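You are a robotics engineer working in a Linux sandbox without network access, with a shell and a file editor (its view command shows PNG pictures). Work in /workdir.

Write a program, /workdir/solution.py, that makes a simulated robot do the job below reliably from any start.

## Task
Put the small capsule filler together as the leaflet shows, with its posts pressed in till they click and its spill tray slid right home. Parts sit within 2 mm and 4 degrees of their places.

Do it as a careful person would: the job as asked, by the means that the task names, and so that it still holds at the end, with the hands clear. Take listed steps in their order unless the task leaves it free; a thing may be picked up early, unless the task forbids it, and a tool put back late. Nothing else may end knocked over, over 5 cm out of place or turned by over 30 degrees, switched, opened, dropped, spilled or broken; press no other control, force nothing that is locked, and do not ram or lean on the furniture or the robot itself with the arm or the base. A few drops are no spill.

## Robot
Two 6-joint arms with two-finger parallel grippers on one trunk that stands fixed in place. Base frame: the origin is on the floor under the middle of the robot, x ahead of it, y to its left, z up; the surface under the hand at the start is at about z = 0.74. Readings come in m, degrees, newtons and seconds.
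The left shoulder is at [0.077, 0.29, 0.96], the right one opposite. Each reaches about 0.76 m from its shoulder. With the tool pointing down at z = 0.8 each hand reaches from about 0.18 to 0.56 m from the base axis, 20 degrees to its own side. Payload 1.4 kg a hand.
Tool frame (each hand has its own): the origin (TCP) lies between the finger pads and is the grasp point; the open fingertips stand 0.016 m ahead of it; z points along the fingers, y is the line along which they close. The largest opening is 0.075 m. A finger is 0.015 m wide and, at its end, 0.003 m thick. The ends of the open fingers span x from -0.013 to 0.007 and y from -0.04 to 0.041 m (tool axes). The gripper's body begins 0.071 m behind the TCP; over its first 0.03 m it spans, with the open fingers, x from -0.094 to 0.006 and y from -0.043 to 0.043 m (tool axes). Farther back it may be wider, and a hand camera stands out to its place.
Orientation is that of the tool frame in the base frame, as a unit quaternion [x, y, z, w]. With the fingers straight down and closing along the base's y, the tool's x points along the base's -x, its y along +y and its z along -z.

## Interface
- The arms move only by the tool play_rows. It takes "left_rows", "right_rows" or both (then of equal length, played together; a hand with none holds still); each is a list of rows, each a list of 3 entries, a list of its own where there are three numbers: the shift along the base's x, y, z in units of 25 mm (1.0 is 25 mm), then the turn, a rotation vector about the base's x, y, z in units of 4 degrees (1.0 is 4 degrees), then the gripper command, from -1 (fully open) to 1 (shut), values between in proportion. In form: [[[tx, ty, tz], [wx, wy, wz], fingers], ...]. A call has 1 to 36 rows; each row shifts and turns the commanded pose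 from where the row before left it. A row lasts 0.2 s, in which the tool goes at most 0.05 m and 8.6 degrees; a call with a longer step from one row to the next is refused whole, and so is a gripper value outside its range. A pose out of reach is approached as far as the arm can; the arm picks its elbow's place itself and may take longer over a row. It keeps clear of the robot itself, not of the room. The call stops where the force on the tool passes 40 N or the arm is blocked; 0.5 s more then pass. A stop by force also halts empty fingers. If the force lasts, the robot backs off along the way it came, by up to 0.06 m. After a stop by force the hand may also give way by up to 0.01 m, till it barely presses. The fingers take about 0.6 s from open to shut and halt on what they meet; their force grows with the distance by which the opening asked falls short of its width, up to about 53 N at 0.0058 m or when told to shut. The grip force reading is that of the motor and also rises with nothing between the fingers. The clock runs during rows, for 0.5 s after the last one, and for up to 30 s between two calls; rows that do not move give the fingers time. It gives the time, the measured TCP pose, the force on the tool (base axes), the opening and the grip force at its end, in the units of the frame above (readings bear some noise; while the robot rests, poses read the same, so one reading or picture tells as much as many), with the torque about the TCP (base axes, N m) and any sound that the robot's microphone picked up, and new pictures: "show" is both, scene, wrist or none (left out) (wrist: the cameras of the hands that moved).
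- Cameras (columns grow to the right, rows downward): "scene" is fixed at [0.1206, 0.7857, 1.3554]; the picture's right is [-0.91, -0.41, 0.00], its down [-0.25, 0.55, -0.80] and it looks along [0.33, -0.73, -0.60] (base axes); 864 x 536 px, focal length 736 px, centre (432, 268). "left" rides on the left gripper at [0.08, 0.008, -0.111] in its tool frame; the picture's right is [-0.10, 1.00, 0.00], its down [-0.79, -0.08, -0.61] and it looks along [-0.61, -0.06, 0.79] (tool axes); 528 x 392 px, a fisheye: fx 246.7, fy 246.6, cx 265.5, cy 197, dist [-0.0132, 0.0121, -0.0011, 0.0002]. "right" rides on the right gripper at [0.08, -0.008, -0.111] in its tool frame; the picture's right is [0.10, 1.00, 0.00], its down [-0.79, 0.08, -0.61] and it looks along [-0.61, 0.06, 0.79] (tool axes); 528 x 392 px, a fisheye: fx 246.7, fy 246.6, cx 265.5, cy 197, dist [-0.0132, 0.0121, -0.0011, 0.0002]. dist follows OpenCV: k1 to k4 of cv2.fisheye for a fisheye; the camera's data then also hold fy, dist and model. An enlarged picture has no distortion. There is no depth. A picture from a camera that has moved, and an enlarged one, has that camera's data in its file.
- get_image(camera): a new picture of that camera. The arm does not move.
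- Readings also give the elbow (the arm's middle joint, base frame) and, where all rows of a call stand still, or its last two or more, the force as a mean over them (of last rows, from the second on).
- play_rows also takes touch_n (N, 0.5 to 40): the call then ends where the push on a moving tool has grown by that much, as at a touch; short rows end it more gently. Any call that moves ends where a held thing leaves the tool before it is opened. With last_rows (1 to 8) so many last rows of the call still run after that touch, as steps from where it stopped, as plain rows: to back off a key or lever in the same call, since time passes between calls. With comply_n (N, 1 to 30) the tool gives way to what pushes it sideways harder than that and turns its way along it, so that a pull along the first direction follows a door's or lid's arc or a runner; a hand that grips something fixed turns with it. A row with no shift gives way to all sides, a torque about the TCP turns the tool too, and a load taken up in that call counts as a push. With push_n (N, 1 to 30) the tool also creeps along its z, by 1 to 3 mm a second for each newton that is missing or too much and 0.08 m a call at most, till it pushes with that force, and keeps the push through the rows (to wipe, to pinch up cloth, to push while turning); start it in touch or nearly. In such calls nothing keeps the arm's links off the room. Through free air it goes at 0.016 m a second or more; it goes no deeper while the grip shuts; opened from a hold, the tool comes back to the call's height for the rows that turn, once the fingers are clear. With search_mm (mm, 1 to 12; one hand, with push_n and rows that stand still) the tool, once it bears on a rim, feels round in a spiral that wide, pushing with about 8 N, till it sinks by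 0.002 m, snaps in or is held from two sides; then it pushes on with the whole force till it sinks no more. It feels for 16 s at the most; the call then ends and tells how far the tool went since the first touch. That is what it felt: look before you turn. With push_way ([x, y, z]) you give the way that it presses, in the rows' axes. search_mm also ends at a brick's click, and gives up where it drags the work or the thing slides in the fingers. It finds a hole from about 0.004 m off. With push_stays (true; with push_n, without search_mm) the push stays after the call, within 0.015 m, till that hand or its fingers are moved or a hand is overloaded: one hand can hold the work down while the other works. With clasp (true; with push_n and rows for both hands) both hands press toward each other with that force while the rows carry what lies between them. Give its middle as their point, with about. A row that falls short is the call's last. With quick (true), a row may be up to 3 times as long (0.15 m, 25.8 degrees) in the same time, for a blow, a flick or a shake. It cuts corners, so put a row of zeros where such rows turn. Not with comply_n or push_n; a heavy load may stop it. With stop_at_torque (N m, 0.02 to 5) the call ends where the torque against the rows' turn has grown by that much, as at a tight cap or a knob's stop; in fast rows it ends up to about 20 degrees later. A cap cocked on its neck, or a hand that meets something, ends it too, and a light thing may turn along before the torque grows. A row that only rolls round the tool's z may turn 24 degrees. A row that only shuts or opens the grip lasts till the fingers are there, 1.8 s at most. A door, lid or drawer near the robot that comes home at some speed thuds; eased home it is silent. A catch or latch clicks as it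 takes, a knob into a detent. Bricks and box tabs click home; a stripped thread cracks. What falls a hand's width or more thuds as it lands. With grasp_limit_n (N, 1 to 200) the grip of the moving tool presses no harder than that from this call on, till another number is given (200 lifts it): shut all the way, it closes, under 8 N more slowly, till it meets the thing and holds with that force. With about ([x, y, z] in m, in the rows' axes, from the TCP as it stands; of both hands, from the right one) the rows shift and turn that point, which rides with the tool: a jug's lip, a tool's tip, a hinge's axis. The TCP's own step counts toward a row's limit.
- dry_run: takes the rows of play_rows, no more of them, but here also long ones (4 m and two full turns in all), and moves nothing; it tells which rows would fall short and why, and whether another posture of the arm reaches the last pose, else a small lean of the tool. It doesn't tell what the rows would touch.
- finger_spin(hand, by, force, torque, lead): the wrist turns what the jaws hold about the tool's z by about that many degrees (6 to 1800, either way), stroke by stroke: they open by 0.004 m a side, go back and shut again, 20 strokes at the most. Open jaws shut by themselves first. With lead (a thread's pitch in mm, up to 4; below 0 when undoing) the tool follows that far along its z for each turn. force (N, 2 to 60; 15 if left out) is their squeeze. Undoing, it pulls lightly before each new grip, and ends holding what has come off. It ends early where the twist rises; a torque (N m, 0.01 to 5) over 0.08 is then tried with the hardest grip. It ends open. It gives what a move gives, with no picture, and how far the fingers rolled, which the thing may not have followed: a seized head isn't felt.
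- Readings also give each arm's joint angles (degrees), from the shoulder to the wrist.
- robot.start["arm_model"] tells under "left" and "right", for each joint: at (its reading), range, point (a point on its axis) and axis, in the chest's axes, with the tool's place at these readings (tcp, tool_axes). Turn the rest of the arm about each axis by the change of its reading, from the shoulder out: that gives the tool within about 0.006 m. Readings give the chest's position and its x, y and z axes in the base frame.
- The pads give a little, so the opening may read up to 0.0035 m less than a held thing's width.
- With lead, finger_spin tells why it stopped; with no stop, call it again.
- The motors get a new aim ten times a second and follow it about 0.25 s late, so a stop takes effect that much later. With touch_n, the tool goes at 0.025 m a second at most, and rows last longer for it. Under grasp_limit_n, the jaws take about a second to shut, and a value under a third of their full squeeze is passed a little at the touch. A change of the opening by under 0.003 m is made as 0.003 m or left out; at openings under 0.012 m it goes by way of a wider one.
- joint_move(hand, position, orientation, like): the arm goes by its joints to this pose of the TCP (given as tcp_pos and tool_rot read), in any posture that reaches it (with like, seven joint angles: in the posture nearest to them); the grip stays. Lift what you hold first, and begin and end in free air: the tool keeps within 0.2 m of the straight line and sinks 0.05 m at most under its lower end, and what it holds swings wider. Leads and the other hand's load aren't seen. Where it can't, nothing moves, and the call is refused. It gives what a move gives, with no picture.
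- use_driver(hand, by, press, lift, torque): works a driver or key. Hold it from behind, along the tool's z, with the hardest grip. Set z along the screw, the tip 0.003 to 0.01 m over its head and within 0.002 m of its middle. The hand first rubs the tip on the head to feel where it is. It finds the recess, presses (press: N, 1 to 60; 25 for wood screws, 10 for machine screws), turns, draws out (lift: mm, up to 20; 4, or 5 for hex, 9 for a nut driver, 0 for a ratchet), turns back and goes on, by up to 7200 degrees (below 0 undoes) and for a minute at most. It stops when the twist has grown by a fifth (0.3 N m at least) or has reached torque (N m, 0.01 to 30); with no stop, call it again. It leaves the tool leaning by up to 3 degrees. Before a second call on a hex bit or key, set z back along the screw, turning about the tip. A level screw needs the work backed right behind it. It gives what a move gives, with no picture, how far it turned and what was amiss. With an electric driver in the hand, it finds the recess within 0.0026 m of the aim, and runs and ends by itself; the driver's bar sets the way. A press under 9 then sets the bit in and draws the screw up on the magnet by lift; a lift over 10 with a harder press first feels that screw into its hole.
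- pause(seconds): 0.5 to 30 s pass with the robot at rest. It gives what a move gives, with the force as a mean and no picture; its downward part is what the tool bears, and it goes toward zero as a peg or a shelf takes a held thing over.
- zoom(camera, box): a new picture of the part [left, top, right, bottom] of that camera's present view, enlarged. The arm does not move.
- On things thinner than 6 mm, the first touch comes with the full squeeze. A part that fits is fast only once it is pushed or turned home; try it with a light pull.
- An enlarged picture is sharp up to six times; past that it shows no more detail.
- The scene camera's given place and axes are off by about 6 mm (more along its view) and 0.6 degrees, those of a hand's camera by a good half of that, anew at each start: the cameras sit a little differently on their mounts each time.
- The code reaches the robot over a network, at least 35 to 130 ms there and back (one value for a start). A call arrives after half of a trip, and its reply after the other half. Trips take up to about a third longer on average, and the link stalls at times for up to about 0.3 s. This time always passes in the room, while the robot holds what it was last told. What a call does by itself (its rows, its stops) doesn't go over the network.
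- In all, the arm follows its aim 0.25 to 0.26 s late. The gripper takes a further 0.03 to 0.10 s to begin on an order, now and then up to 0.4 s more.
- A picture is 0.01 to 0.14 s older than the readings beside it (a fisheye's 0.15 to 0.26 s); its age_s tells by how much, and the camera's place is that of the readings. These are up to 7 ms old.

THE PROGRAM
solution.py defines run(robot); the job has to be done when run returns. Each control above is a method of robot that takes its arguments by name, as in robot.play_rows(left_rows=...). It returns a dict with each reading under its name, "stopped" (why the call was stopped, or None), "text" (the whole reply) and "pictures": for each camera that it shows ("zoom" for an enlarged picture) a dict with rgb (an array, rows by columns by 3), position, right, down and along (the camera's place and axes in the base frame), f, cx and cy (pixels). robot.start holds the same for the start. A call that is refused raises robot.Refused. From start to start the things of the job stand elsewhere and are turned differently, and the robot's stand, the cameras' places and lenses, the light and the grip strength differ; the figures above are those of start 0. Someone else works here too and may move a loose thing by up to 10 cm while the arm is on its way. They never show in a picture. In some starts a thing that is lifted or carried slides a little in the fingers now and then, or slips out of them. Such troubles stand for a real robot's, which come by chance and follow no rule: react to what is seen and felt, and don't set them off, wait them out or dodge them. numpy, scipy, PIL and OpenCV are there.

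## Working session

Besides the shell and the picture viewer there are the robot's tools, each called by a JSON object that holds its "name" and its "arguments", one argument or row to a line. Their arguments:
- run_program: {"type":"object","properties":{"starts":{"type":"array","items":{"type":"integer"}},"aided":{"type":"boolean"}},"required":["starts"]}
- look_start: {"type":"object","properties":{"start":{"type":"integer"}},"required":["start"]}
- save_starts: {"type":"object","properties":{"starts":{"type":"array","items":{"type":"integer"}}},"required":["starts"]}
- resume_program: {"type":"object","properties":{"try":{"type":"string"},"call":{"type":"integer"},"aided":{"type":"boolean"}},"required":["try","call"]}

Start 0 reads:
time: 0.0
left_tcp_pos: [0.3117, 0.1211, 0.9612]
left_tool_rot: [0.003, 1.0, 0.003, 0.002]
left_wrist_force: [-0.5, 1.5, 0.0]
left_wrist_torque: [0.02, -0.01, 0.02]
left_finger_gap: 0.075
left_gripper_force: 0.1
left_joint angles: [31.4, 16.2, 0.0, 90.2, 73.5, 90.4, 31.1]
left_elbow: [0.14, 0.2511, 1.2142]
right_tcp_pos: [0.262, -0.0781, 0.9941]
right_tool_rot: [-0.003, 1.0, 0.0, 0.003]
right_wrist_force: [-0.5, -0.6, 0.5]
right_wrist_torque: [0.02, -0.01, 0.03]
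right_finger_gap: 0.075
right_gripper_force: 0.1
right_joint angles: [42.2, 12.8, 0.0, 87.0, 79.9, 90.3, 41.9]
right_elbow: [0.118, -0.247, 1.2171]
chest position: [-0.0, -0.0, 0.96]
chest axes: [[1.0, 0.0, 0.0], [0.0, 1.0, 0.0], [0.0, 0.0, 1.0]]
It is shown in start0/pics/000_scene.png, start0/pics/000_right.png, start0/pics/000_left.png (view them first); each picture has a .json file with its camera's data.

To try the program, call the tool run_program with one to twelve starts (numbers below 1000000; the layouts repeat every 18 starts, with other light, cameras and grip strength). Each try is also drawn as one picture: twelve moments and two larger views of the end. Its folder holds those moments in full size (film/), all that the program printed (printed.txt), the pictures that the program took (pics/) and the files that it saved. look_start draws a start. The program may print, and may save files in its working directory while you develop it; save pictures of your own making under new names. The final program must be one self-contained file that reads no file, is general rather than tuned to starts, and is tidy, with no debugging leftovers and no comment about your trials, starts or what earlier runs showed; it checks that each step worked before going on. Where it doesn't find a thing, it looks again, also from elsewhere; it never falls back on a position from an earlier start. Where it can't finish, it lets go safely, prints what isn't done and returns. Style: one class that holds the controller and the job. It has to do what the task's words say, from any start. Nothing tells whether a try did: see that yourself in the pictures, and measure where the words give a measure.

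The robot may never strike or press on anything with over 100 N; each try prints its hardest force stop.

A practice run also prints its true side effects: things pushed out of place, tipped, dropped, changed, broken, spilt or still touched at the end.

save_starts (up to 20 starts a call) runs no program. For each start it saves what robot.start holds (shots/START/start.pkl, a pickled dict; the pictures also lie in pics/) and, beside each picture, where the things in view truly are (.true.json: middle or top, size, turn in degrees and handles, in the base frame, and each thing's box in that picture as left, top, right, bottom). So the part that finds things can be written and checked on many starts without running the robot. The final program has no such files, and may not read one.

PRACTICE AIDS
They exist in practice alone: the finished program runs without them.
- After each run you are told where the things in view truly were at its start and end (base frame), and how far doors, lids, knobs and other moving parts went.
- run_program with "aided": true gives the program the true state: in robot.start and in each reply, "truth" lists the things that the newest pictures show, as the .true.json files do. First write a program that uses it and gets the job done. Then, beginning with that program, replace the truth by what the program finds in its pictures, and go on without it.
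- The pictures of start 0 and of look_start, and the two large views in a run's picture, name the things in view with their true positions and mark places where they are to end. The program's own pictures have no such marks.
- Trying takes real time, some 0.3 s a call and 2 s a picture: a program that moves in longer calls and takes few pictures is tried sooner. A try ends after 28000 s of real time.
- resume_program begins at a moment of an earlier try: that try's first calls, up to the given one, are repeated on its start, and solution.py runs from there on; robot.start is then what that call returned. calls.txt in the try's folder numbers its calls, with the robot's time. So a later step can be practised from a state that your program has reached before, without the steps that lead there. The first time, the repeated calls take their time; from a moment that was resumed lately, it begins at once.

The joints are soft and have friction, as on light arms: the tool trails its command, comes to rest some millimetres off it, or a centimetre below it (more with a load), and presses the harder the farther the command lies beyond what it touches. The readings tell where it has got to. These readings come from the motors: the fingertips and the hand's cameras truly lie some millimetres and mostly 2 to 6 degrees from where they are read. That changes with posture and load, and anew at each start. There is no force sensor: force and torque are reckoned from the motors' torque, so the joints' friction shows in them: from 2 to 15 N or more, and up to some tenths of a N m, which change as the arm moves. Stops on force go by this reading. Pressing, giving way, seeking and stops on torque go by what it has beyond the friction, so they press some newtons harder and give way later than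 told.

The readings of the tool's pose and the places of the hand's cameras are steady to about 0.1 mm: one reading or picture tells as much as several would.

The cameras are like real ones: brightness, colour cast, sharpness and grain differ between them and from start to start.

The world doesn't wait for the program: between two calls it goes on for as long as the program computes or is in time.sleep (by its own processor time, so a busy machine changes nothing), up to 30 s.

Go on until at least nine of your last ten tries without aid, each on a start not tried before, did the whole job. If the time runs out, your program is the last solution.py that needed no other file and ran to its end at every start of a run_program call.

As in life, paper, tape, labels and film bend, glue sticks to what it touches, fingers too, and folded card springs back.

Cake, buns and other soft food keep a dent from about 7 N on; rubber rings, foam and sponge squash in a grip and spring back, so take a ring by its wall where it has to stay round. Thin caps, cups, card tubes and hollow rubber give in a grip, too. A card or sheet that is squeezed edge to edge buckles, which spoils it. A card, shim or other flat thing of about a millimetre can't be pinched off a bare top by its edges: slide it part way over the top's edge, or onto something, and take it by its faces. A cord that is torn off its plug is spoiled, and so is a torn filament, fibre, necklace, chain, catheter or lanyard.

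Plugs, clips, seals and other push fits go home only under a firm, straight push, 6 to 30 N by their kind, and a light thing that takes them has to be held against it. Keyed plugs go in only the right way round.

```bash
cd /workdir; ls -laR . | head -50; nproc; free -g; python3 -V; pip list 2>/dev/null
```

```text
.:
total 16
drwxr-xr-x  4 agent agent 4096 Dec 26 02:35 .
drwxr-xr-x 22 root  root  4096 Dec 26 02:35 ..
drwxr-xr-x  2 agent agent 4096 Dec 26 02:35 pics
drwxr-xr-x  3 agent agent 4096 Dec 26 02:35 start0

./pics:
total 8
drwxr-xr-x 2 agent agent 4096 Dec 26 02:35 .
drwxr-xr-x 4 agent agent 4096 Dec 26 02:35 ..

./start0:
total 12
drwxr-xr-x 3 agent agent 4096 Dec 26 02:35 .
drwxr-xr-x 4 agent agent 4096 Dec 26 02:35 ..
drwxr-xr-x 2 agent agent 4096 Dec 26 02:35 pics

./start0/pics:
total 1108
drwxr-xr-x 2 agent agent   4096 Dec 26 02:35 .
drwxr-xr-x 3 agent agent   4096 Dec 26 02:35 ..
-rw-r--r-- 1 agent agent    274 Jan  1  1970 000_left.json
-rw-r--r-- 1 agent agent 293109 Jan  1  1970 000_left.png
-rw-r--r-- 1 agent agent    277 Jan  1  1970 000_right.json
-rw-r--r-- 1 agent agent 255124 Jan  1  1970 000_right.png
-rw-r--r-- 1 agent agent    197 Jan  1  1970 000_scene.json
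-rw-r--r-- 1 agent agent 560753 Jan  1  1970 000_scene.png
2
               total        used        free      shared  buff/cache   available
Mem:               3           0           3           0           0           3
Swap:              0           0           0
Python 3.13.15
```

View /workdir/start0/pics/000_scene.png

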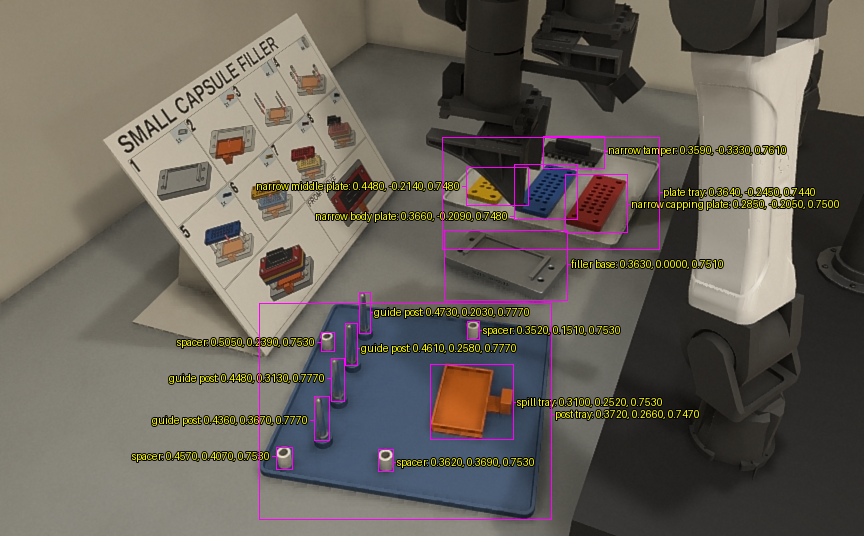

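View /workdir/start0/pics/000_right.png

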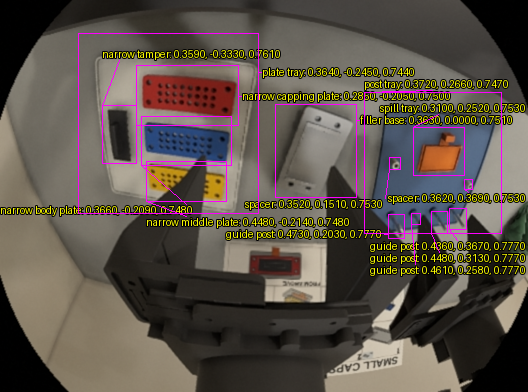

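View /workdir/start0/pics/000_left.png

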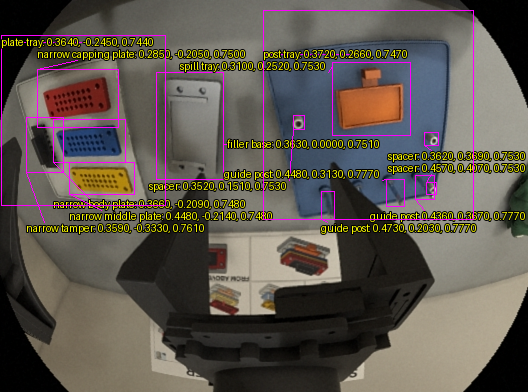

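{"name": "save_starts", "arguments": {
  "starts": [0,1,2,3,4,5,6,7,8,9,10,11,12,13,14,15,16,17]
}}

```text
shots/0: start.pkl, pics/000_scene.true.json, pics/000_right.true.json, pics/000_left.true.json
shots/1: start.pkl, pics/000_scene.true.json, pics/000_right.true.json, pics/000_left.true.json
shots/2: start.pkl, pics/000_scene.true.json, pics/000_right.true.json, pics/000_left.true.json
shots/3: start.pkl, pics/000_scene.true.json, pics/000_right.true.json, pics/000_left.true.json
shots/4: start.pkl, pics/000_scene.true.json, pics/000_right.true.json, pics/000_left.true.json
shots/5: start.pkl, pics/000_scene.true.json, pics/000_right.true.json, pics/000_left.true.json
shots/6: start.pkl, pics/000_scene.true.json, pics/000_right.true.json, pics/000_left.true.json
shots/7: start.pkl, pics/000_scene.true.json, pics/000_right.true.json, pics/000_left.true.json
shots/8: start.pkl, pics/000_scene.true.json, pics/000_right.true.json, pics/000_left.true.json
shots/9: start.pkl, pics/000_scene.true.json, pics/000_right.true.json, pics/000_left.true.json
shots/10: start.pkl, pics/000_scene.true.json, pics/000_right.true.json, pics/000_left.true.json
shots/11: start.pkl, pics/000_scene.true.json, pics/000_right.true.json, pics/000_left.true.json
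shots/12: start.pkl, pics/000_scene.true.json, pics/000_right.true.json, pics/000_left.true.json
shots/13: start.pkl, pics/000_scene.true.json, pics/000_right.true.json, pics/000_left.true.json
shots/14: start.pkl, pics/000_scene.true.json, pics/000_right.true.json, pics/000_left.true.json
shots/15: start.pkl, pics/000_scene.true.json, pics/000_right.true.json, pics/000_left.true.json
shots/16: start.pkl, pics/000_scene.true.json, pics/000_right.true.json, pics/000_left.true.json
shots/17: start.pkl, pics/000_scene.true.json, pics/000_right.true.json, pics/000_left.true.json
```

```bash
cd /workdir; cat start0/pics/*.json; python3 -c "
import numpy, scipy, cv2, PIL; print(numpy.__version__, scipy.__version__, cv2.__version__, PIL.__version__)"; python3 -c "import matplotlib" ; python3 -c "import numba"; which gcc
```

```text
{"position": [0.2299, 0.1291, 1.072], "right": [0.1031, 0.9947, 0.0047], "down": [0.7834, -0.084, 0.6158], "along": [0.6129, -0.0598, -0.7879], "f": 246.7, "cx": 265.5, "cy": 197.0, "fy": 246.6, "dist": [-0.0132, 0.0121, -0.0011, 0.0002], "model": "fisheye", "age_s": 0.205}{"position": [0.1809, -0.0861, 1.1046], "right": [-0.1018, 0.9948, -0.0022], "down": [0.7816, 0.0813, 0.6184], "along": [0.6154, 0.0614, -0.7858], "f": 246.7, "cx": 265.5, "cy": 197.0, "fy": 246.6, "dist": [-0.0132, 0.0121, -0.0011, 0.0002], "model": "fisheye", "age_s": 0.235}{"position": [0.1206, 0.7857, 1.3554], "right": [-0.9118, -0.4106, 0.0], "down": [-0.246, 0.5463, -0.8007], "along": [0.3287, -0.7301, -0.5991], "f": 736.3, "cx": 432.0, "cy": 268.0, "age_s": 0.08}2.3.5 1.16.1 4.12.0 12.3.0Traceback (most recent call last):
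  File "<string>", line 1, in <module>
    import matplotlib
ModuleNotFoundError: No module named 'matplotlib'
Traceback (most recent call last):
  File "<string>", line 1, in <module>
    import numba
ModuleNotFoundError: No module named 'numba'
which: no gcc in (/usr/local/sbin:/usr/local/bin:/usr/sbin:/usr/bin:/sbin:/bin)
```

```bash
cd /workdir; ls -R shots/0; cat shots/0/pics/000_scene.true.json; echo; python3 -c "
import pickle
s=pickle.load(open('shots/0/start.pkl','rb'))
for k,v in s.items():
    if k=='pictures':
        for c,p in v.items(): print(c,{a:(b if a!='rgb' else b.shape) for a,b in p.items()})
    else: print(k,repr(v))
"
```

```text
shots/0:
pics
start.pkl

shots/0/pics:
000_left.json
000_left.png
000_left.true.json
000_right.json
000_right.png
000_right.true.json
000_scene.json
000_scene.png
000_scene.true.json
{"time_s": 0.0, "things": [{"name": "filler base", "centre": [0.363, 0.0, 0.751], "size": [0.152, 0.08, 0.022], "yaw": 171.0, "tilt": 0, "foot_top_z": [0.74, 0.762], "box": [444, 230, 567, 300]}, {"name": "spill tray", "centre": [0.31, 0.252, 0.753], "size": [0.1, 0.082, 0.018], "yaw": -77.0, "tilt": 0, "foot_top_z": [0.744, 0.762], "box": [430, 364, 513, 439]}, {"name": "spacer", "centre": [0.505, 0.239, 0.753], "size": [0.014, 0.014, 0.018], "yaw": -165.0, "tilt": 0, "foot_top_z": [0.744, 0.762], "box": [321, 332, 334, 351]}, {"name": "spacer", "centre": [0.457, 0.407, 0.753], "size": [0.014, 0.014, 0.018], "yaw": -67.0, "tilt": 0, "foot_top_z": [0.744, 0.762], "box": [276, 447, 292, 469]}, {"name": "spacer", "centre": [0.362, 0.369, 0.753], "size": [0.014, 0.014, 0.018], "yaw": 67.0, "tilt": 0, "foot_top_z": [0.744, 0.762], "box": [378, 449, 393, 471]}, {"name": "spacer", "centre": [0.352, 0.151, 0.753], "size": [0.014, 0.014, 0.018], "yaw":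 -156.0, "tilt": 0, "foot_top_z": [0.744, 0.762], "box": [467, 321, 479, 339]}, {"name": "narrow body plate", "centre": [0.366, -0.209, 0.748], "size": [0.146, 0.054, 0.009], "yaw": -93.0, "tilt": 0, "foot_top_z": [0.744, 0.753], "box": [514, 164, 577, 219]}, {"name": "narrow middle plate", "centre": [0.448, -0.214, 0.748], "size": [0.146, 0.054, 0.009], "yaw": -93.0, "tilt": 0, "foot_top_z": [0.744, 0.753], "box": [466, 167, 528, 205]}, {"name": "narrow capping plate", "centre": [0.285, -0.205, 0.75], "size": [0.146, 0.054, 0.012], "yaw": -93.0, "tilt": 0, "foot_top_z": [0.744, 0.756], "box": [565, 174, 627, 232]}, {"name": "narrow tamper", "centre": [0.359, -0.333, 0.761], "size": [0.098, 0.038, 0.034], "yaw": -3.0, "tilt": 0, "foot_top_z": [0.744, 0.778], "box": [543, 136, 604, 168]}, {"name": "guide post", "centre": [0.436, 0.367, 0.777], "size": [0.012, 0.012, 0.067], "yaw": -77.0, "tilt": 0, "foot_top_z": [0.744, 0.811], "box": [314, 396, 329, 440]}, {"name": "guide post", "centre": [0.448, 0.313, 0.777], "size": [0.012, 0.012, 0.067], "yaw": -77.0, "tilt": 0, "foot_top_z": [0.744, 0.811], "box": [331, 358, 344, 401]}, {"name": "guide post", "centre": [0.461, 0.258, 0.777], "size": [0.012, 0.012, 0.067], "yaw": -77.0, "tilt": 0, "foot_top_z": [0.744, 0.811], "box": [345, 323, 357, 365]}, {"name": "guide post", "centre": [0.473, 0.203, 0.777], "size": [0.012, 0.012, 0.067], "yaw": -77.0, "tilt": 0, "foot_top_z": [0.744, 0.811], "box": [359, 292, 370, 333]}, {"name": "post tray", "centre": [0.372, 0.266, 0.747], "size": [0.27, 0.28, 0.014], "yaw": -77.0, "tilt": 0, "foot_top_z": [0.74, 0.754], "box": [259, 303, 551, 519]}, {"name": "plate tray", "centre": [0.364, -0.245, 0.744], "size": [0.27, 0.28, 0.008], "yaw": -93.0, "tilt": 0, "foot_top_z": [0.74, 0.748], "box":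 [442, 137, 659, 249]}]}
stopped None
text 'time: 0.0\nleft_tcp_pos: [0.3117, 0.1211, 0.9612]\nleft_tool_rot: [0.003, 1.0, 0.003, 0.002]\nleft_wrist_force: [-0.5, 1.5, 0.0]\nleft_wrist_torque: [0.02, -0.01, 0.02]\nleft_finger_gap: 0.075\nleft_gripper_force: 0.1\nleft_joint angles: [31.4, 16.2, 0.0, 90.2, 73.5, 90.4, 31.1]\nleft_elbow: [0.14, 0.2511, 1.2142]\nright_tcp_pos: [0.262, -0.0781, 0.9941]\nright_tool_rot: [-0.003, 1.0, 0.0, 0.003]\nright_wrist_force: [-0.5, -0.6, 0.5]\nright_wrist_torque: [0.02, -0.01, 0.03]\nright_finger_gap: 0.075\nright_gripper_force: 0.1\nright_joint angles: [42.2, 12.8, 0.0, 87.0, 79.9, 90.3, 41.9]\nright_elbow: [0.118, -0.247, 1.2171]\nchest position: [-0.0, -0.0, 0.96]\nchest axes: [[1.0, 0.0, 0.0], [0.0, 1.0, 0.0], [0.0, 0.0, 1.0]]'
time 0.0
left_tcp_pos [0.3117, 0.1211, 0.9612]
left_tool_rot [0.003, 1.0, 0.003, 0.002]
left_wrist_force [-0.5, 1.5, 0.0]
left_wrist_torque [0.02, -0.01, 0.02]
left_finger_gap 0.075
left_gripper_force 0.1
left_joint angles [31.4, 16.2, 0.0, 90.2, 73.5, 90.4, 31.1]
left_elbow [0.14, 0.2511, 1.2142]
right_tcp_pos [0.262, -0.0781, 0.9941]
right_tool_rot [-0.003, 1.0, 0.0, 0.003]
right_wrist_force [-0.5, -0.6, 0.5]
right_wrist_torque [0.02, -0.01, 0.03]
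right_finger_gap 0.075
right_gripper_force 0.1
right_joint angles [42.2, 12.8, 0.0, 87.0, 79.9, 90.3, 41.9]
right_elbow [0.118, -0.247, 1.2171]
chest position [-0.0, -0.0, 0.96]
chest axes [[1.0, 0.0, 0.0], [0.0, 1.0, 0.0], [0.0, 0.0, 1.0]]
scene {'position': array([0.1206, 0.7857, 1.3554]), 'right': array([-0.9118, -0.4106,  0.    ]), 'down': array([-0.246 ,  0.5463, -0.8007]), 'along': array([ 0.3287, -0.7301, -0.5991]), 'f': 736.3, 'cx': 432.0, 'cy': 268.0, 'age_s': 0.08, 'rgb': (536, 864, 3)}
right {'position': array([ 0.1809, -0.0861,  1.1046]), 'right': array([-0.1018,  0.9948, -0.0022]), 'down': array([0.7816, 0.0813, 0.6184]), 'along': array([ 0.6154,  0.0614, -0.7858]), 'f': 246.7, 'cx': 265.5, 'cy': 197.0, 'fy': 246.6, 'dist': array([-0.0132,  0.0121, -0.0011,  0.0002]), 'model': 'fisheye', 'age_s': 0.235, 'rgb': (392, 528, 3)}
left {'position': array([0.2299, 0.1291, 1.072 ]), 'right': array([0.1031, 0.9947, 0.0047]), 'down': array([ 0.7834, -0.084 ,  0.6158]), 'along': array([ 0.6129, -0.0598, -0.7879]), 'f': 246.7, 'cx': 265.5, 'cy': 197.0, 'fy': 246.6, 'dist': array([-0.0132,  0.0121, -0.0011,  0.0002]), 'model': 'fisheye', 'age_s': 0.205, 'rgb': (392, 528, 3)}
arm_model {'left': {'at': [31.39, 16.21, 0.0, 90.23, 73.52, 90.37, 31.09], 'range': [[-148.0, 173.0], [-88.0, 118.0], [0.0, 0.0], [2.0, 175.0], [-88.0, 88.0], [2.0, 178.0], [-118.0, 118.0]], 'point': [[0.06, 0.3, -0.0409], [0.0771, 0.2896, 0.0], [0.0771, 0.2896, 0.0], [0.14, 0.2512, 0.2535], [0.3551, 0.1199, 0.2417], [0.3888, 0.0994, 0.1677], [0.3553, 0.1201, 0.1324]], 'axis': [[0.0, 0.0, -1.0], [0.5208, 0.8537, 0.0], [0.0, 0.0, 0.0], [0.5208, 0.8537, 0.0], [0.5208, 0.8537, 0.0], [0.8537, -0.5208, 0.0005], [-0.0039, -0.0053, 1.0]], 'slides': [False, False, False, False, False, False, False], 'tcp': [0.3118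, 0.121, 0.0012], 'tool_axes': [[-1.0, 0.0052, -0.0038], [0.0052, 1.0, 0.0053], [0.0039, 0.0053, -1.0]]}, 'right': {'at': [42.21, 12.84, 0.0, 86.98, 79.89, 90.29, 41.93], 'range': [[-148.0, 173.0], [-88.0, 118.0], [0.0, 0.0], [2.0, 175.0], [-88.0, 88.0], [2.0, 178.0], [-118.0, 118.0]], 'point': [[0.06, -0.3, -0.0409], [0.0748, -0.2865, 0.0], [0.0748, -0.2865, 0.0], [0.1182, -0.2471, 0.2574], [0.3046, -0.0781, 0.2747], [0.3342, -0.0513, 0.2009], [0.3052, -0.0778, 0.1654]], 'axis': [[0.0, 0.0, 1.0], [-0.6719, 0.7407, 0.0], [0.0, 0.0, 0.0], [-0.6719, 0.7407, 0.0], [-0.6719, 0.7407, 0.0], [-0.7407, -0.6718, -0.005], [0.0072, -0.0004, -1.0]], 'slides': [False, False, False, False, False, False, False], 'tcp': [0.2621, -0.0781, 0.0341], 'tool_axes': [[-1.0, -0.005, -0.0072], [-0.005, 1.0, -0.0005], [0.0072, -0.0004, -1.0]]}}
```

```bash
cd /workdir; python3 -c "
import pickle,cv2,numpy as np
ims=[]
for i in range(18):
    s=pickle.load(open(f'shots/{i}/start.pkl','rb'))
    im=s['pictures']['scene']['rgb'][...,::-1].copy()
    cv2.putText(im,str(i),(10,40),0,1.4,(0,0,255),3)
    ims.append(cv2.resize(im,(648,402),interpolation=cv2.INTER_AREA))
for k in range(2):
    cv2.imwrite(f'pics/all{k}.png',np.vstack([np.hstack(ims[9*k+3*r:9*k+3*r+3]) for r in range(3)]))
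"
```

```text
(no output)
```

View /workdir/pics/all0.png

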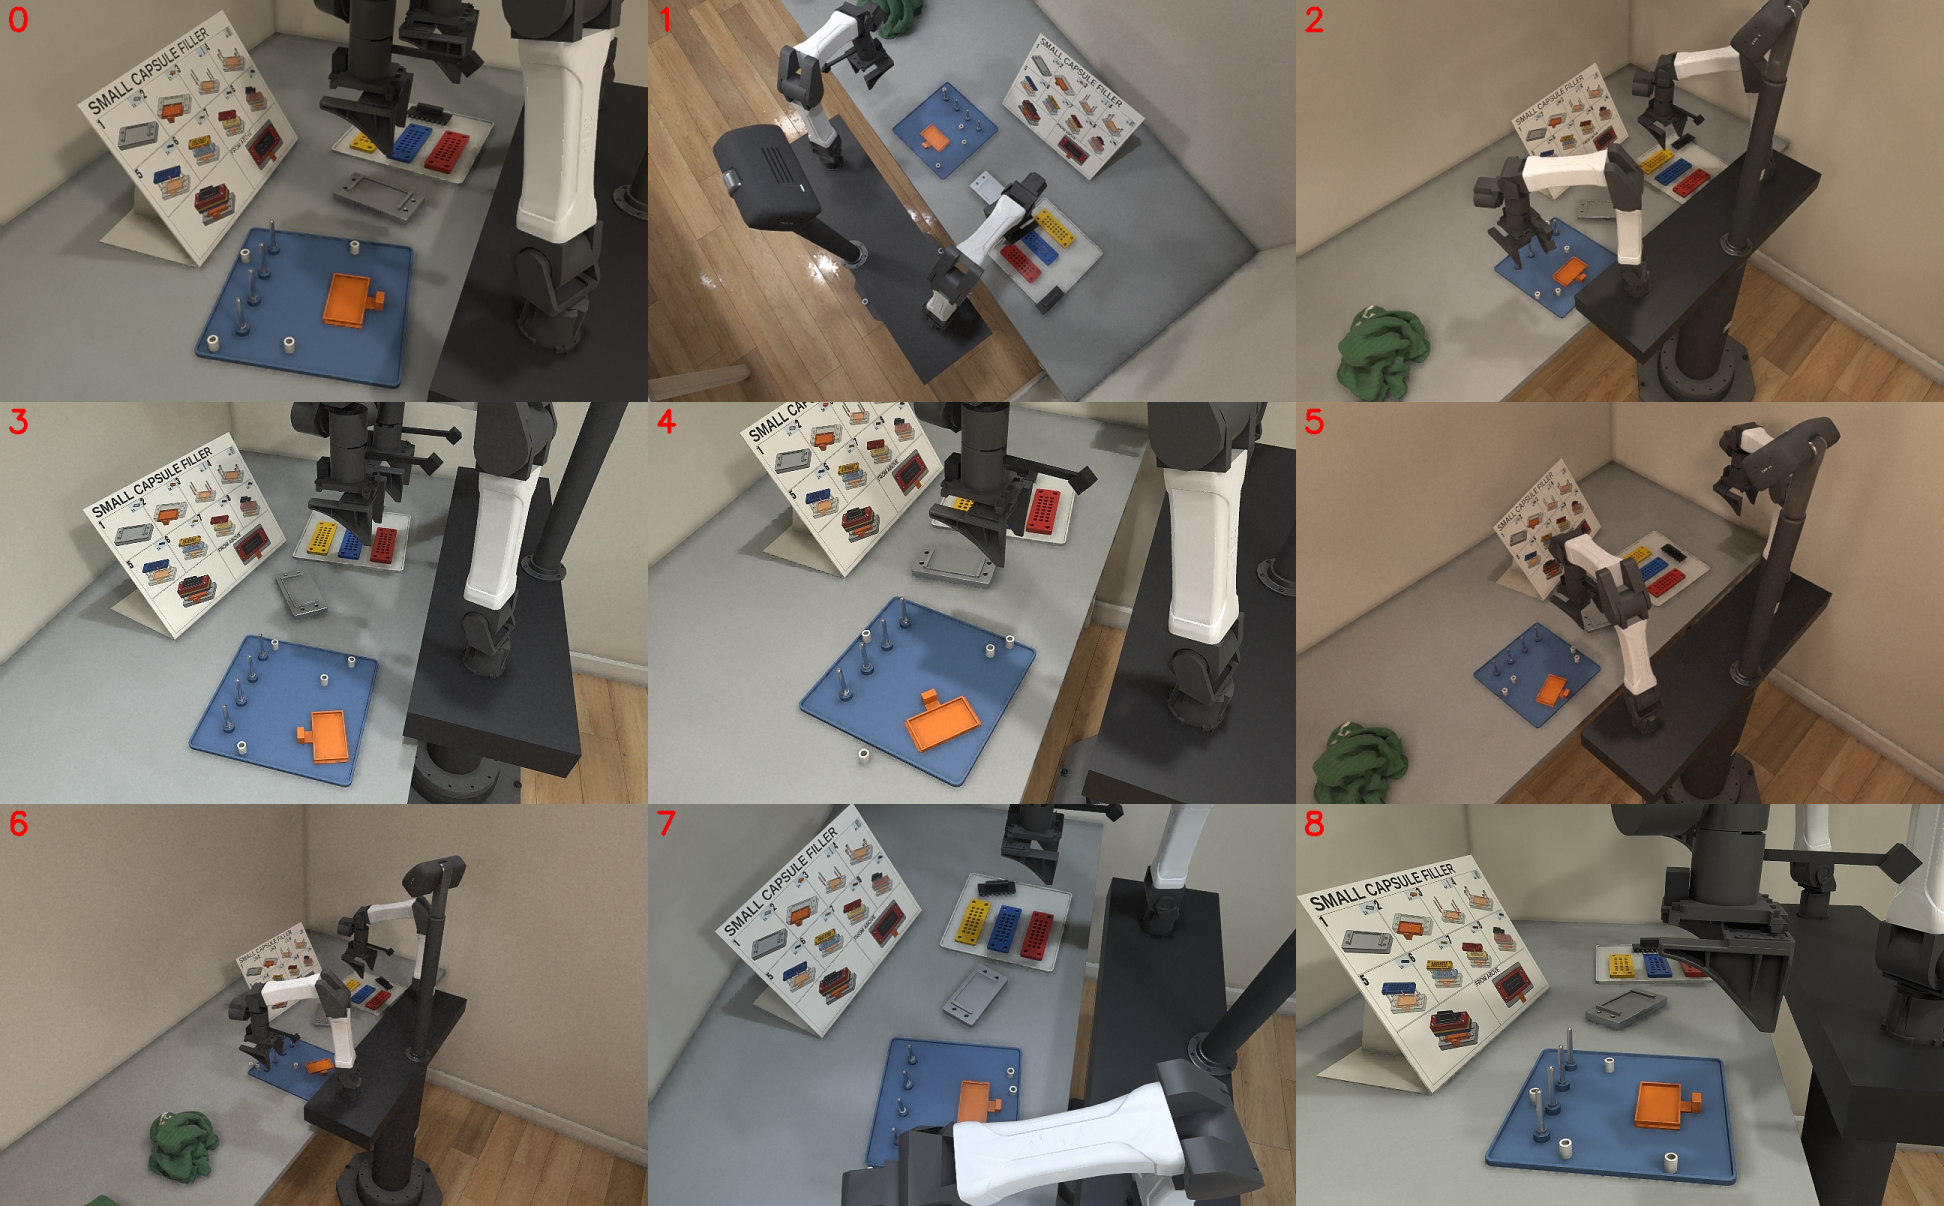

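View /workdir/pics/all1.png

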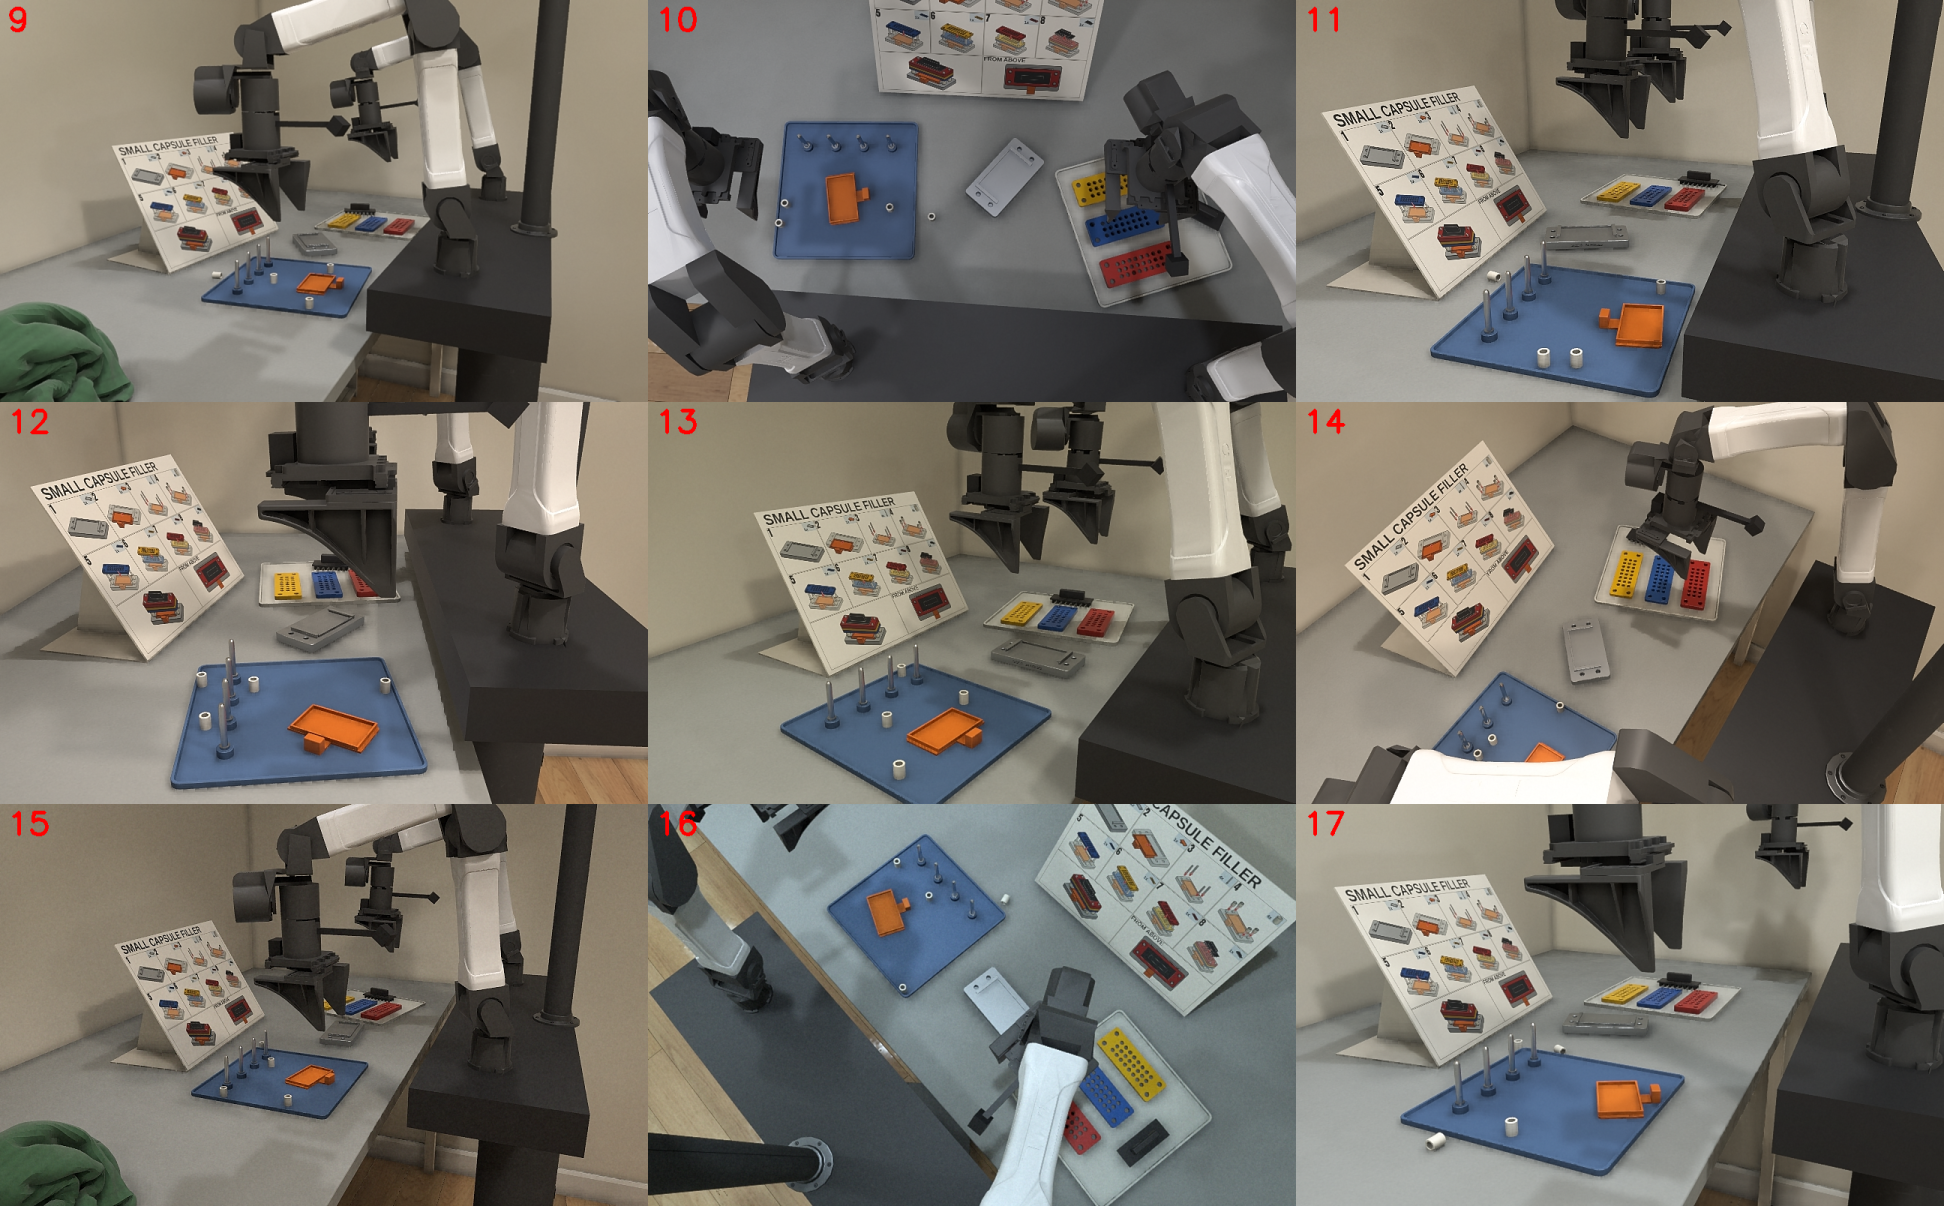

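```bash
cd /workdir; python3 -c "
import json,pickle
for i in range(18):
    t=json.load(open(f'shots/{i}/pics/000_scene.true.json'))['things']
    s=pickle.load(open(f'shots/{i}/start.pkl','rb'))
    print('---',i,s['left_tcp_pos'],s['right_tcp_pos'],s['pictures']['scene']['position'],s['chest position'])
    for x in t: print('   ',x['name'],x['centre'],x['size'],x['yaw'], {k:v for k,v in x.items() if k not in ('name','centre','size','yaw','tilt','foot_top_z','box')} or '')
" | head -130
```

```text
--- 0 [0.3117, 0.1211, 0.9612] [0.262, -0.0781, 0.9941] [0.1206 0.7857 1.3554] [-0.0, -0.0, 0.96]
    filler base [0.363, 0.0, 0.751] [0.152, 0.08, 0.022] 171.0 
    spill tray [0.31, 0.252, 0.753] [0.1, 0.082, 0.018] -77.0 
    spacer [0.505, 0.239, 0.753] [0.014, 0.014, 0.018] -165.0 
    spacer [0.457, 0.407, 0.753] [0.014, 0.014, 0.018] -67.0 
    spacer [0.362, 0.369, 0.753] [0.014, 0.014, 0.018] 67.0 
    spacer [0.352, 0.151, 0.753] [0.014, 0.014, 0.018] -156.0 
    narrow body plate [0.366, -0.209, 0.748] [0.146, 0.054, 0.009] -93.0 
    narrow middle plate [0.448, -0.214, 0.748] [0.146, 0.054, 0.009] -93.0 
    narrow capping plate [0.285, -0.205, 0.75] [0.146, 0.054, 0.012] -93.0 
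    narrow tamper [0.359, -0.333, 0.761] [0.098, 0.038, 0.034] -3.0 
    guide post [0.436, 0.367, 0.777] [0.012, 0.012, 0.067] -77.0 
    guide post [0.448, 0.313, 0.777] [0.012, 0.012, 0.067] -77.0 
    guide post [0.461, 0.258, 0.777] [0.012, 0.012, 0.067] -77.0 
    guide post [0.473, 0.203, 0.777] [0.012, 0.012, 0.067] -77.0 
    post tray [0.372, 0.266, 0.747] [0.27, 0.28, 0.014] -77.0 
    plate tray [0.364, -0.245, 0.744] [0.27, 0.28, 0.008] -93.0 
--- 1 [0.2812, 0.4389, 0.9607] [0.3351, -0.208, 0.9619] [ 0.1139 -0.3862  2.1905] [-0.0, -0.0, 0.96]
    filler base [0.441, -0.068, 0.751] [0.152, 0.08, 0.022] 99.0 
    spill tray [0.383, 0.217, 0.753] [0.1, 0.082, 0.018] -81.0 
    spacer [0.494, 0.196, 0.753] [0.014, 0.014, 0.018] -67.0 
    spacer [0.529, 0.352, 0.753] [0.014, 0.014, 0.018] -164.0 
    spacer [0.468, 0.141, 0.753] [0.014, 0.014, 0.018] -61.0 
    spacer [0.343, 0.122, 0.753] [0.014, 0.014, 0.018] -113.0 
    narrow body plate [0.454, -0.298, 0.748] [0.146, 0.054, 0.009] -82.0 
    narrow middle plate [0.535, -0.286, 0.748] [0.146, 0.054, 0.009] -82.0 
    narrow capping plate [0.373, -0.31, 0.75] [0.146, 0.054, 0.012] -82.0 
    narrow tamper [0.375, -0.461, 0.761] [0.098, 0.038, 0.034] 6.0 
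    guide post [0.516, 0.323, 0.777] [0.012, 0.012, 0.067] -81.0 
    guide post [0.525, 0.268, 0.777] [0.012, 0.012, 0.067] -81.0 
    guide post [0.533, 0.212, 0.777] [0.012, 0.012, 0.067] -81.0 
    guide post [0.542, 0.157, 0.777] [0.012, 0.012, 0.067] -81.0 
    plate tray [0.459, -0.333, 0.744] [0.27, 0.28, 0.008] -82.0 
    post tray [0.445, 0.227, 0.747] [0.27, 0.28, 0.014] -81.0 
--- 2 [0.2486, 0.4788, 0.9952] [0.306, -0.1331, 0.9621] [-0.4833  0.9559  2.0573] [-0.0002, -0.0001, 0.9599]
    filler base [0.401, 0.092, 0.751] [0.152, 0.08, 0.022] -139.0 
    spill tray [0.28, 0.333, 0.753] [0.1, 0.082, 0.018] -85.0 
    spacer [0.296, 0.458, 0.753] [0.014, 0.014, 0.018] 110.0 
    spacer [0.358, 0.286, 0.753] [0.014, 0.014, 0.018] 12.0 
    spacer [0.478, 0.259, 0.753] [0.014, 0.014, 0.018] 32.0 
    spacer [0.262, 0.41, 0.753] [0.014, 0.014, 0.018] 160.0 
    narrow body plate [0.345, -0.213, 0.748] [0.146, 0.054, 0.009] -91.0 
    narrow middle plate [0.427, -0.215, 0.748] [0.146, 0.054, 0.009] -91.0 
    narrow capping plate [0.263, -0.211, 0.75] [0.146, 0.054, 0.012] -91.0 
    narrow tamper [0.421, -0.359, 0.761] [0.098, 0.038, 0.034] -94.0 
    guide post [0.421, 0.429, 0.777] [0.012, 0.012, 0.067] -85.0 
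    guide post [0.425, 0.373, 0.777] [0.012, 0.012, 0.067] -85.0 
    guide post [0.43, 0.317, 0.777] [0.012, 0.012, 0.067] -85.0 
    guide post [0.435, 0.261, 0.777] [0.012, 0.012, 0.067] -85.0 
    plate tray [0.344, -0.249, 0.744] [0.27, 0.28, 0.008] -91.0 
    post tray [0.343, 0.338, 0.747] [0.27, 0.28, 0.014] -85.0 
--- 3 [0.28, 0.1842, 1.0138] [0.2669, -0.061, 0.9617] [0.1586 0.8716 1.4472] [-0.0002, -0.0, 0.9599]
    filler base [0.451, 0.101, 0.751] [0.152, 0.08, 0.022] -52.0 
    spill tray [0.294, 0.444, 0.753] [0.1, 0.082, 0.018] 111.0 
    spacer [0.286, 0.274, 0.753] [0.014, 0.014, 0.018] 97.0 
    spacer [0.411, 0.507, 0.753] [0.014, 0.014, 0.018] -163.0 
    spacer [0.323, 0.332, 0.753] [0.014, 0.014, 0.018] -151.0 
    spacer [0.445, 0.275, 0.753] [0.014, 0.014, 0.018] -111.0 
    narrow body plate [0.389, -0.136, 0.748] [0.146, 0.054, 0.009] -85.0 
    narrow middle plate [0.47, -0.129, 0.748] [0.146, 0.054, 0.009] -85.0 
    narrow capping plate [0.307, -0.143, 0.75] [0.146, 0.054, 0.012] -85.0 
    narrow tamper [0.392, -0.314, 0.759] [0.098, 0.038, 0.034] -175.0 
    guide post [0.451, 0.475, 0.777] [0.012, 0.012, 0.067] -87.0 
    guide post [0.454, 0.419, 0.777] [0.012, 0.012, 0.067] -87.0 
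    guide post [0.456, 0.363, 0.777] [0.012, 0.012, 0.067] -87.0 
    guide post [0.458, 0.307, 0.777] [0.012, 0.012, 0.067] -87.0 
    plate tray [0.392, -0.172, 0.744] [0.27, 0.28, 0.008] -85.0 
    post tray [0.37, 0.387, 0.747] [0.27, 0.28, 0.014] -87.0 
--- 4 [0.345, 0.1945, 0.9617] [0.2681, -0.4532, 0.9983] [0.1654 0.773  1.437 ] [-0.0001, 0.0, 0.96]
    filler base [0.496, 0.051, 0.751] [0.152, 0.08, 0.022] 7.0 
    spill tray [0.386, 0.368, 0.753] [0.1, 0.082, 0.018] 50.0 
    spacer [0.455, 0.467, 0.749] [0.014, 0.014, 0.018] -74.0 
    spacer [0.336, 0.197, 0.753] [0.014, 0.014, 0.018] -106.0 
    spacer [0.36, 0.227, 0.753] [0.014, 0.014, 0.018] -85.0 
    spacer [0.561, 0.274, 0.753] [0.014, 0.014, 0.018] 94.0 
    narrow body plate [0.473, -0.169, 0.748] [0.146, 0.054, 0.009] -81.0 
    narrow middle plate [0.554, -0.156, 0.748] [0.146, 0.054, 0.009] -81.0 
    narrow capping plate [0.392, -0.181, 0.75] [0.146, 0.054, 0.012] -81.0 
    narrow tamper [0.492, -0.291, 0.761] [0.098, 0.038, 0.034] 9.0 
    guide post [0.534, 0.386, 0.777] [0.012, 0.012, 0.067] -96.0 
    guide post [0.529, 0.331, 0.777] [0.012, 0.012, 0.067] -96.0 
    guide post [0.523, 0.275, 0.777] [0.012, 0.012, 0.067] -96.0 
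    guide post [0.518, 0.219, 0.777] [0.012, 0.012, 0.067] -96.0 
    post tray [0.441, 0.311, 0.747] [0.27, 0.28, 0.014] -96.0 
    plate tray [0.479, -0.204, 0.744] [0.27, 0.28, 0.008] -81.0 
--- 5 [0.3423, 0.1948, 0.9613] [0.275, -0.4448, 1.0066] [-0.3714  0.8783  2.1024] [-0.0001, -0.0002, 0.9601]
    filler base [0.443, 0.042, 0.751] [0.152, 0.08, 0.022] 63.0 
    spill tray [0.357, 0.346, 0.753] [0.1, 0.082, 0.018] -68.0 
    spacer [0.46, 0.447, 0.753] [0.014, 0.014, 0.018] 84.0 
    spacer [0.475, 0.402, 0.753] [0.014, 0.014, 0.018] 42.0 
    spacer [0.423, 0.208, 0.753] [0.014, 0.014, 0.018] 115.0 
    spacer [0.39, 0.225, 0.753] [0.014, 0.014, 0.018] -74.0 
    narrow body plate [0.476, -0.217, 0.748] [0.146, 0.054, 0.009] -95.0 
    narrow middle plate [0.558, -0.224, 0.748] [0.146, 0.054, 0.009] -95.0 
    narrow capping plate [0.394, -0.21, 0.75] [0.146, 0.054, 0.012] -95.0 
    narrow tamper [0.465, -0.341, 0.761] [0.098, 0.038, 0.034] -5.0 
    guide post [0.532, 0.419, 0.777] [0.012, 0.012, 0.067] -88.0 
    guide post [0.534, 0.363, 0.777] [0.012, 0.012, 0.067] -88.0 
    guide post [0.536, 0.307, 0.777] [0.012, 0.012, 0.067] -88.0 
    guide post [0.538, 0.251, 0.777] [0.012, 0.012, 0.067] -88.0 
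    post tray [0.45, 0.332, 0.747] [0.27, 0.28, 0.014] -88.0 
    plate tray [0.473, -0.253, 0.744] [0.27, 0.28, 0.008] -95.0 
--- 6 [0.3062, 0.3866, 0.9582] [0.2994, -0.2553, 0.9611] [-0.5419  1.4847  2.162 ] [0.0001, -0.0001, 0.9599]
    filler base [0.439, -0.152, 0.751] [0.152, 0.08, 0.022] -65.0 
    spill tray [0.275, 0.143, 0.753] [0.1, 0.082, 0.018] -128.0 
    spacer [0.479, 0.27, 0.753] [0.014, 0.014, 0.018] 177.0 
    spacer [0.36, 0.187, 0.753] [0.014, 0.014, 0.018] 163.0 
    spacer [0.446, 0.03, 0.749] [0.014, 0.014, 0.018] 179.0 
    spacer [0.51, 0.27, 0.749] [0.014, 0.014, 0.018] 144.0 
    narrow body plate [0.375, -0.378, 0.748] [0.146, 0.054, 0.009] -94.0 
    narrow middle plate [0.457, -0.384, 0.748] [0.146, 0.054, 0.009] -94.0 
    narrow capping plate [0.293, -0.373, 0.75] [0.146, 0.054, 0.012] -94.0 
    narrow tamper [0.33, -0.503, 0.761] [0.098, 0.038, 0.034] -27.0 
    guide post [0.445, 0.259, 0.777] [0.012, 0.012, 0.067] -90.0 
    guide post [0.445, 0.203, 0.777] [0.012, 0.012, 0.067] -90.0 
    guide post [0.445, 0.147, 0.777] [0.012, 0.012, 0.067] -90.0 
    guide post [0.445, 0.091, 0.777] [0.012, 0.012, 0.067] -90.0 
    plate tray [0.373, -0.414, 0.744] [0.27, 0.28, 0.008] -94.0 
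    post tray [0.36, 0.175, 0.747] [0.27, 0.28, 0.014] -90.0 
--- 7 [0.2999, 0.3961, 0.9602] [0.3052, -0.2492, 1.0223] [0.2976 0.4945 1.6605] [0.0001, -0.0, 0.9599]
    filler base [0.42, -0.105, 0.751] [0.152, 0.08, 0.022] -111.0 
    spill tray [0.355, 0.148, 0.753] [0.1, 0.082, 0.018] -83.0 
    spacer [0.371, 0.237, 0.753] [0.014, 0.014, 0.018] 96.0 
    spacer [0.309, 0.068, 0.753] [0.014, 0.014, 0.018] 104.0 
    spacer [0.298, 0.106, 0.753] [0.014, 0.014, 0.018] -81.0 
    spacer [0.521, 0.317, 0.749] [0.014, 0.014, 0.018] -18.0 
    narrow body plate [0.393, -0.316, 0.748] [0.146, 0.054, 0.009] -94.0 
    narrow middle plate [0.475, -0.321, 0.748] [0.146, 0.054, 0.009] -94.0 
    narrow capping plate [0.311, -0.311, 0.75] [0.146, 0.054, 0.012] -94.0 
    narrow tamper [0.439, -0.443, 0.761] [0.098, 0.038, 0.034] 18.0 Exception ignored on flushing sys.stdout:
BrokenPipeError: [Errno 32] Broken pipe
```

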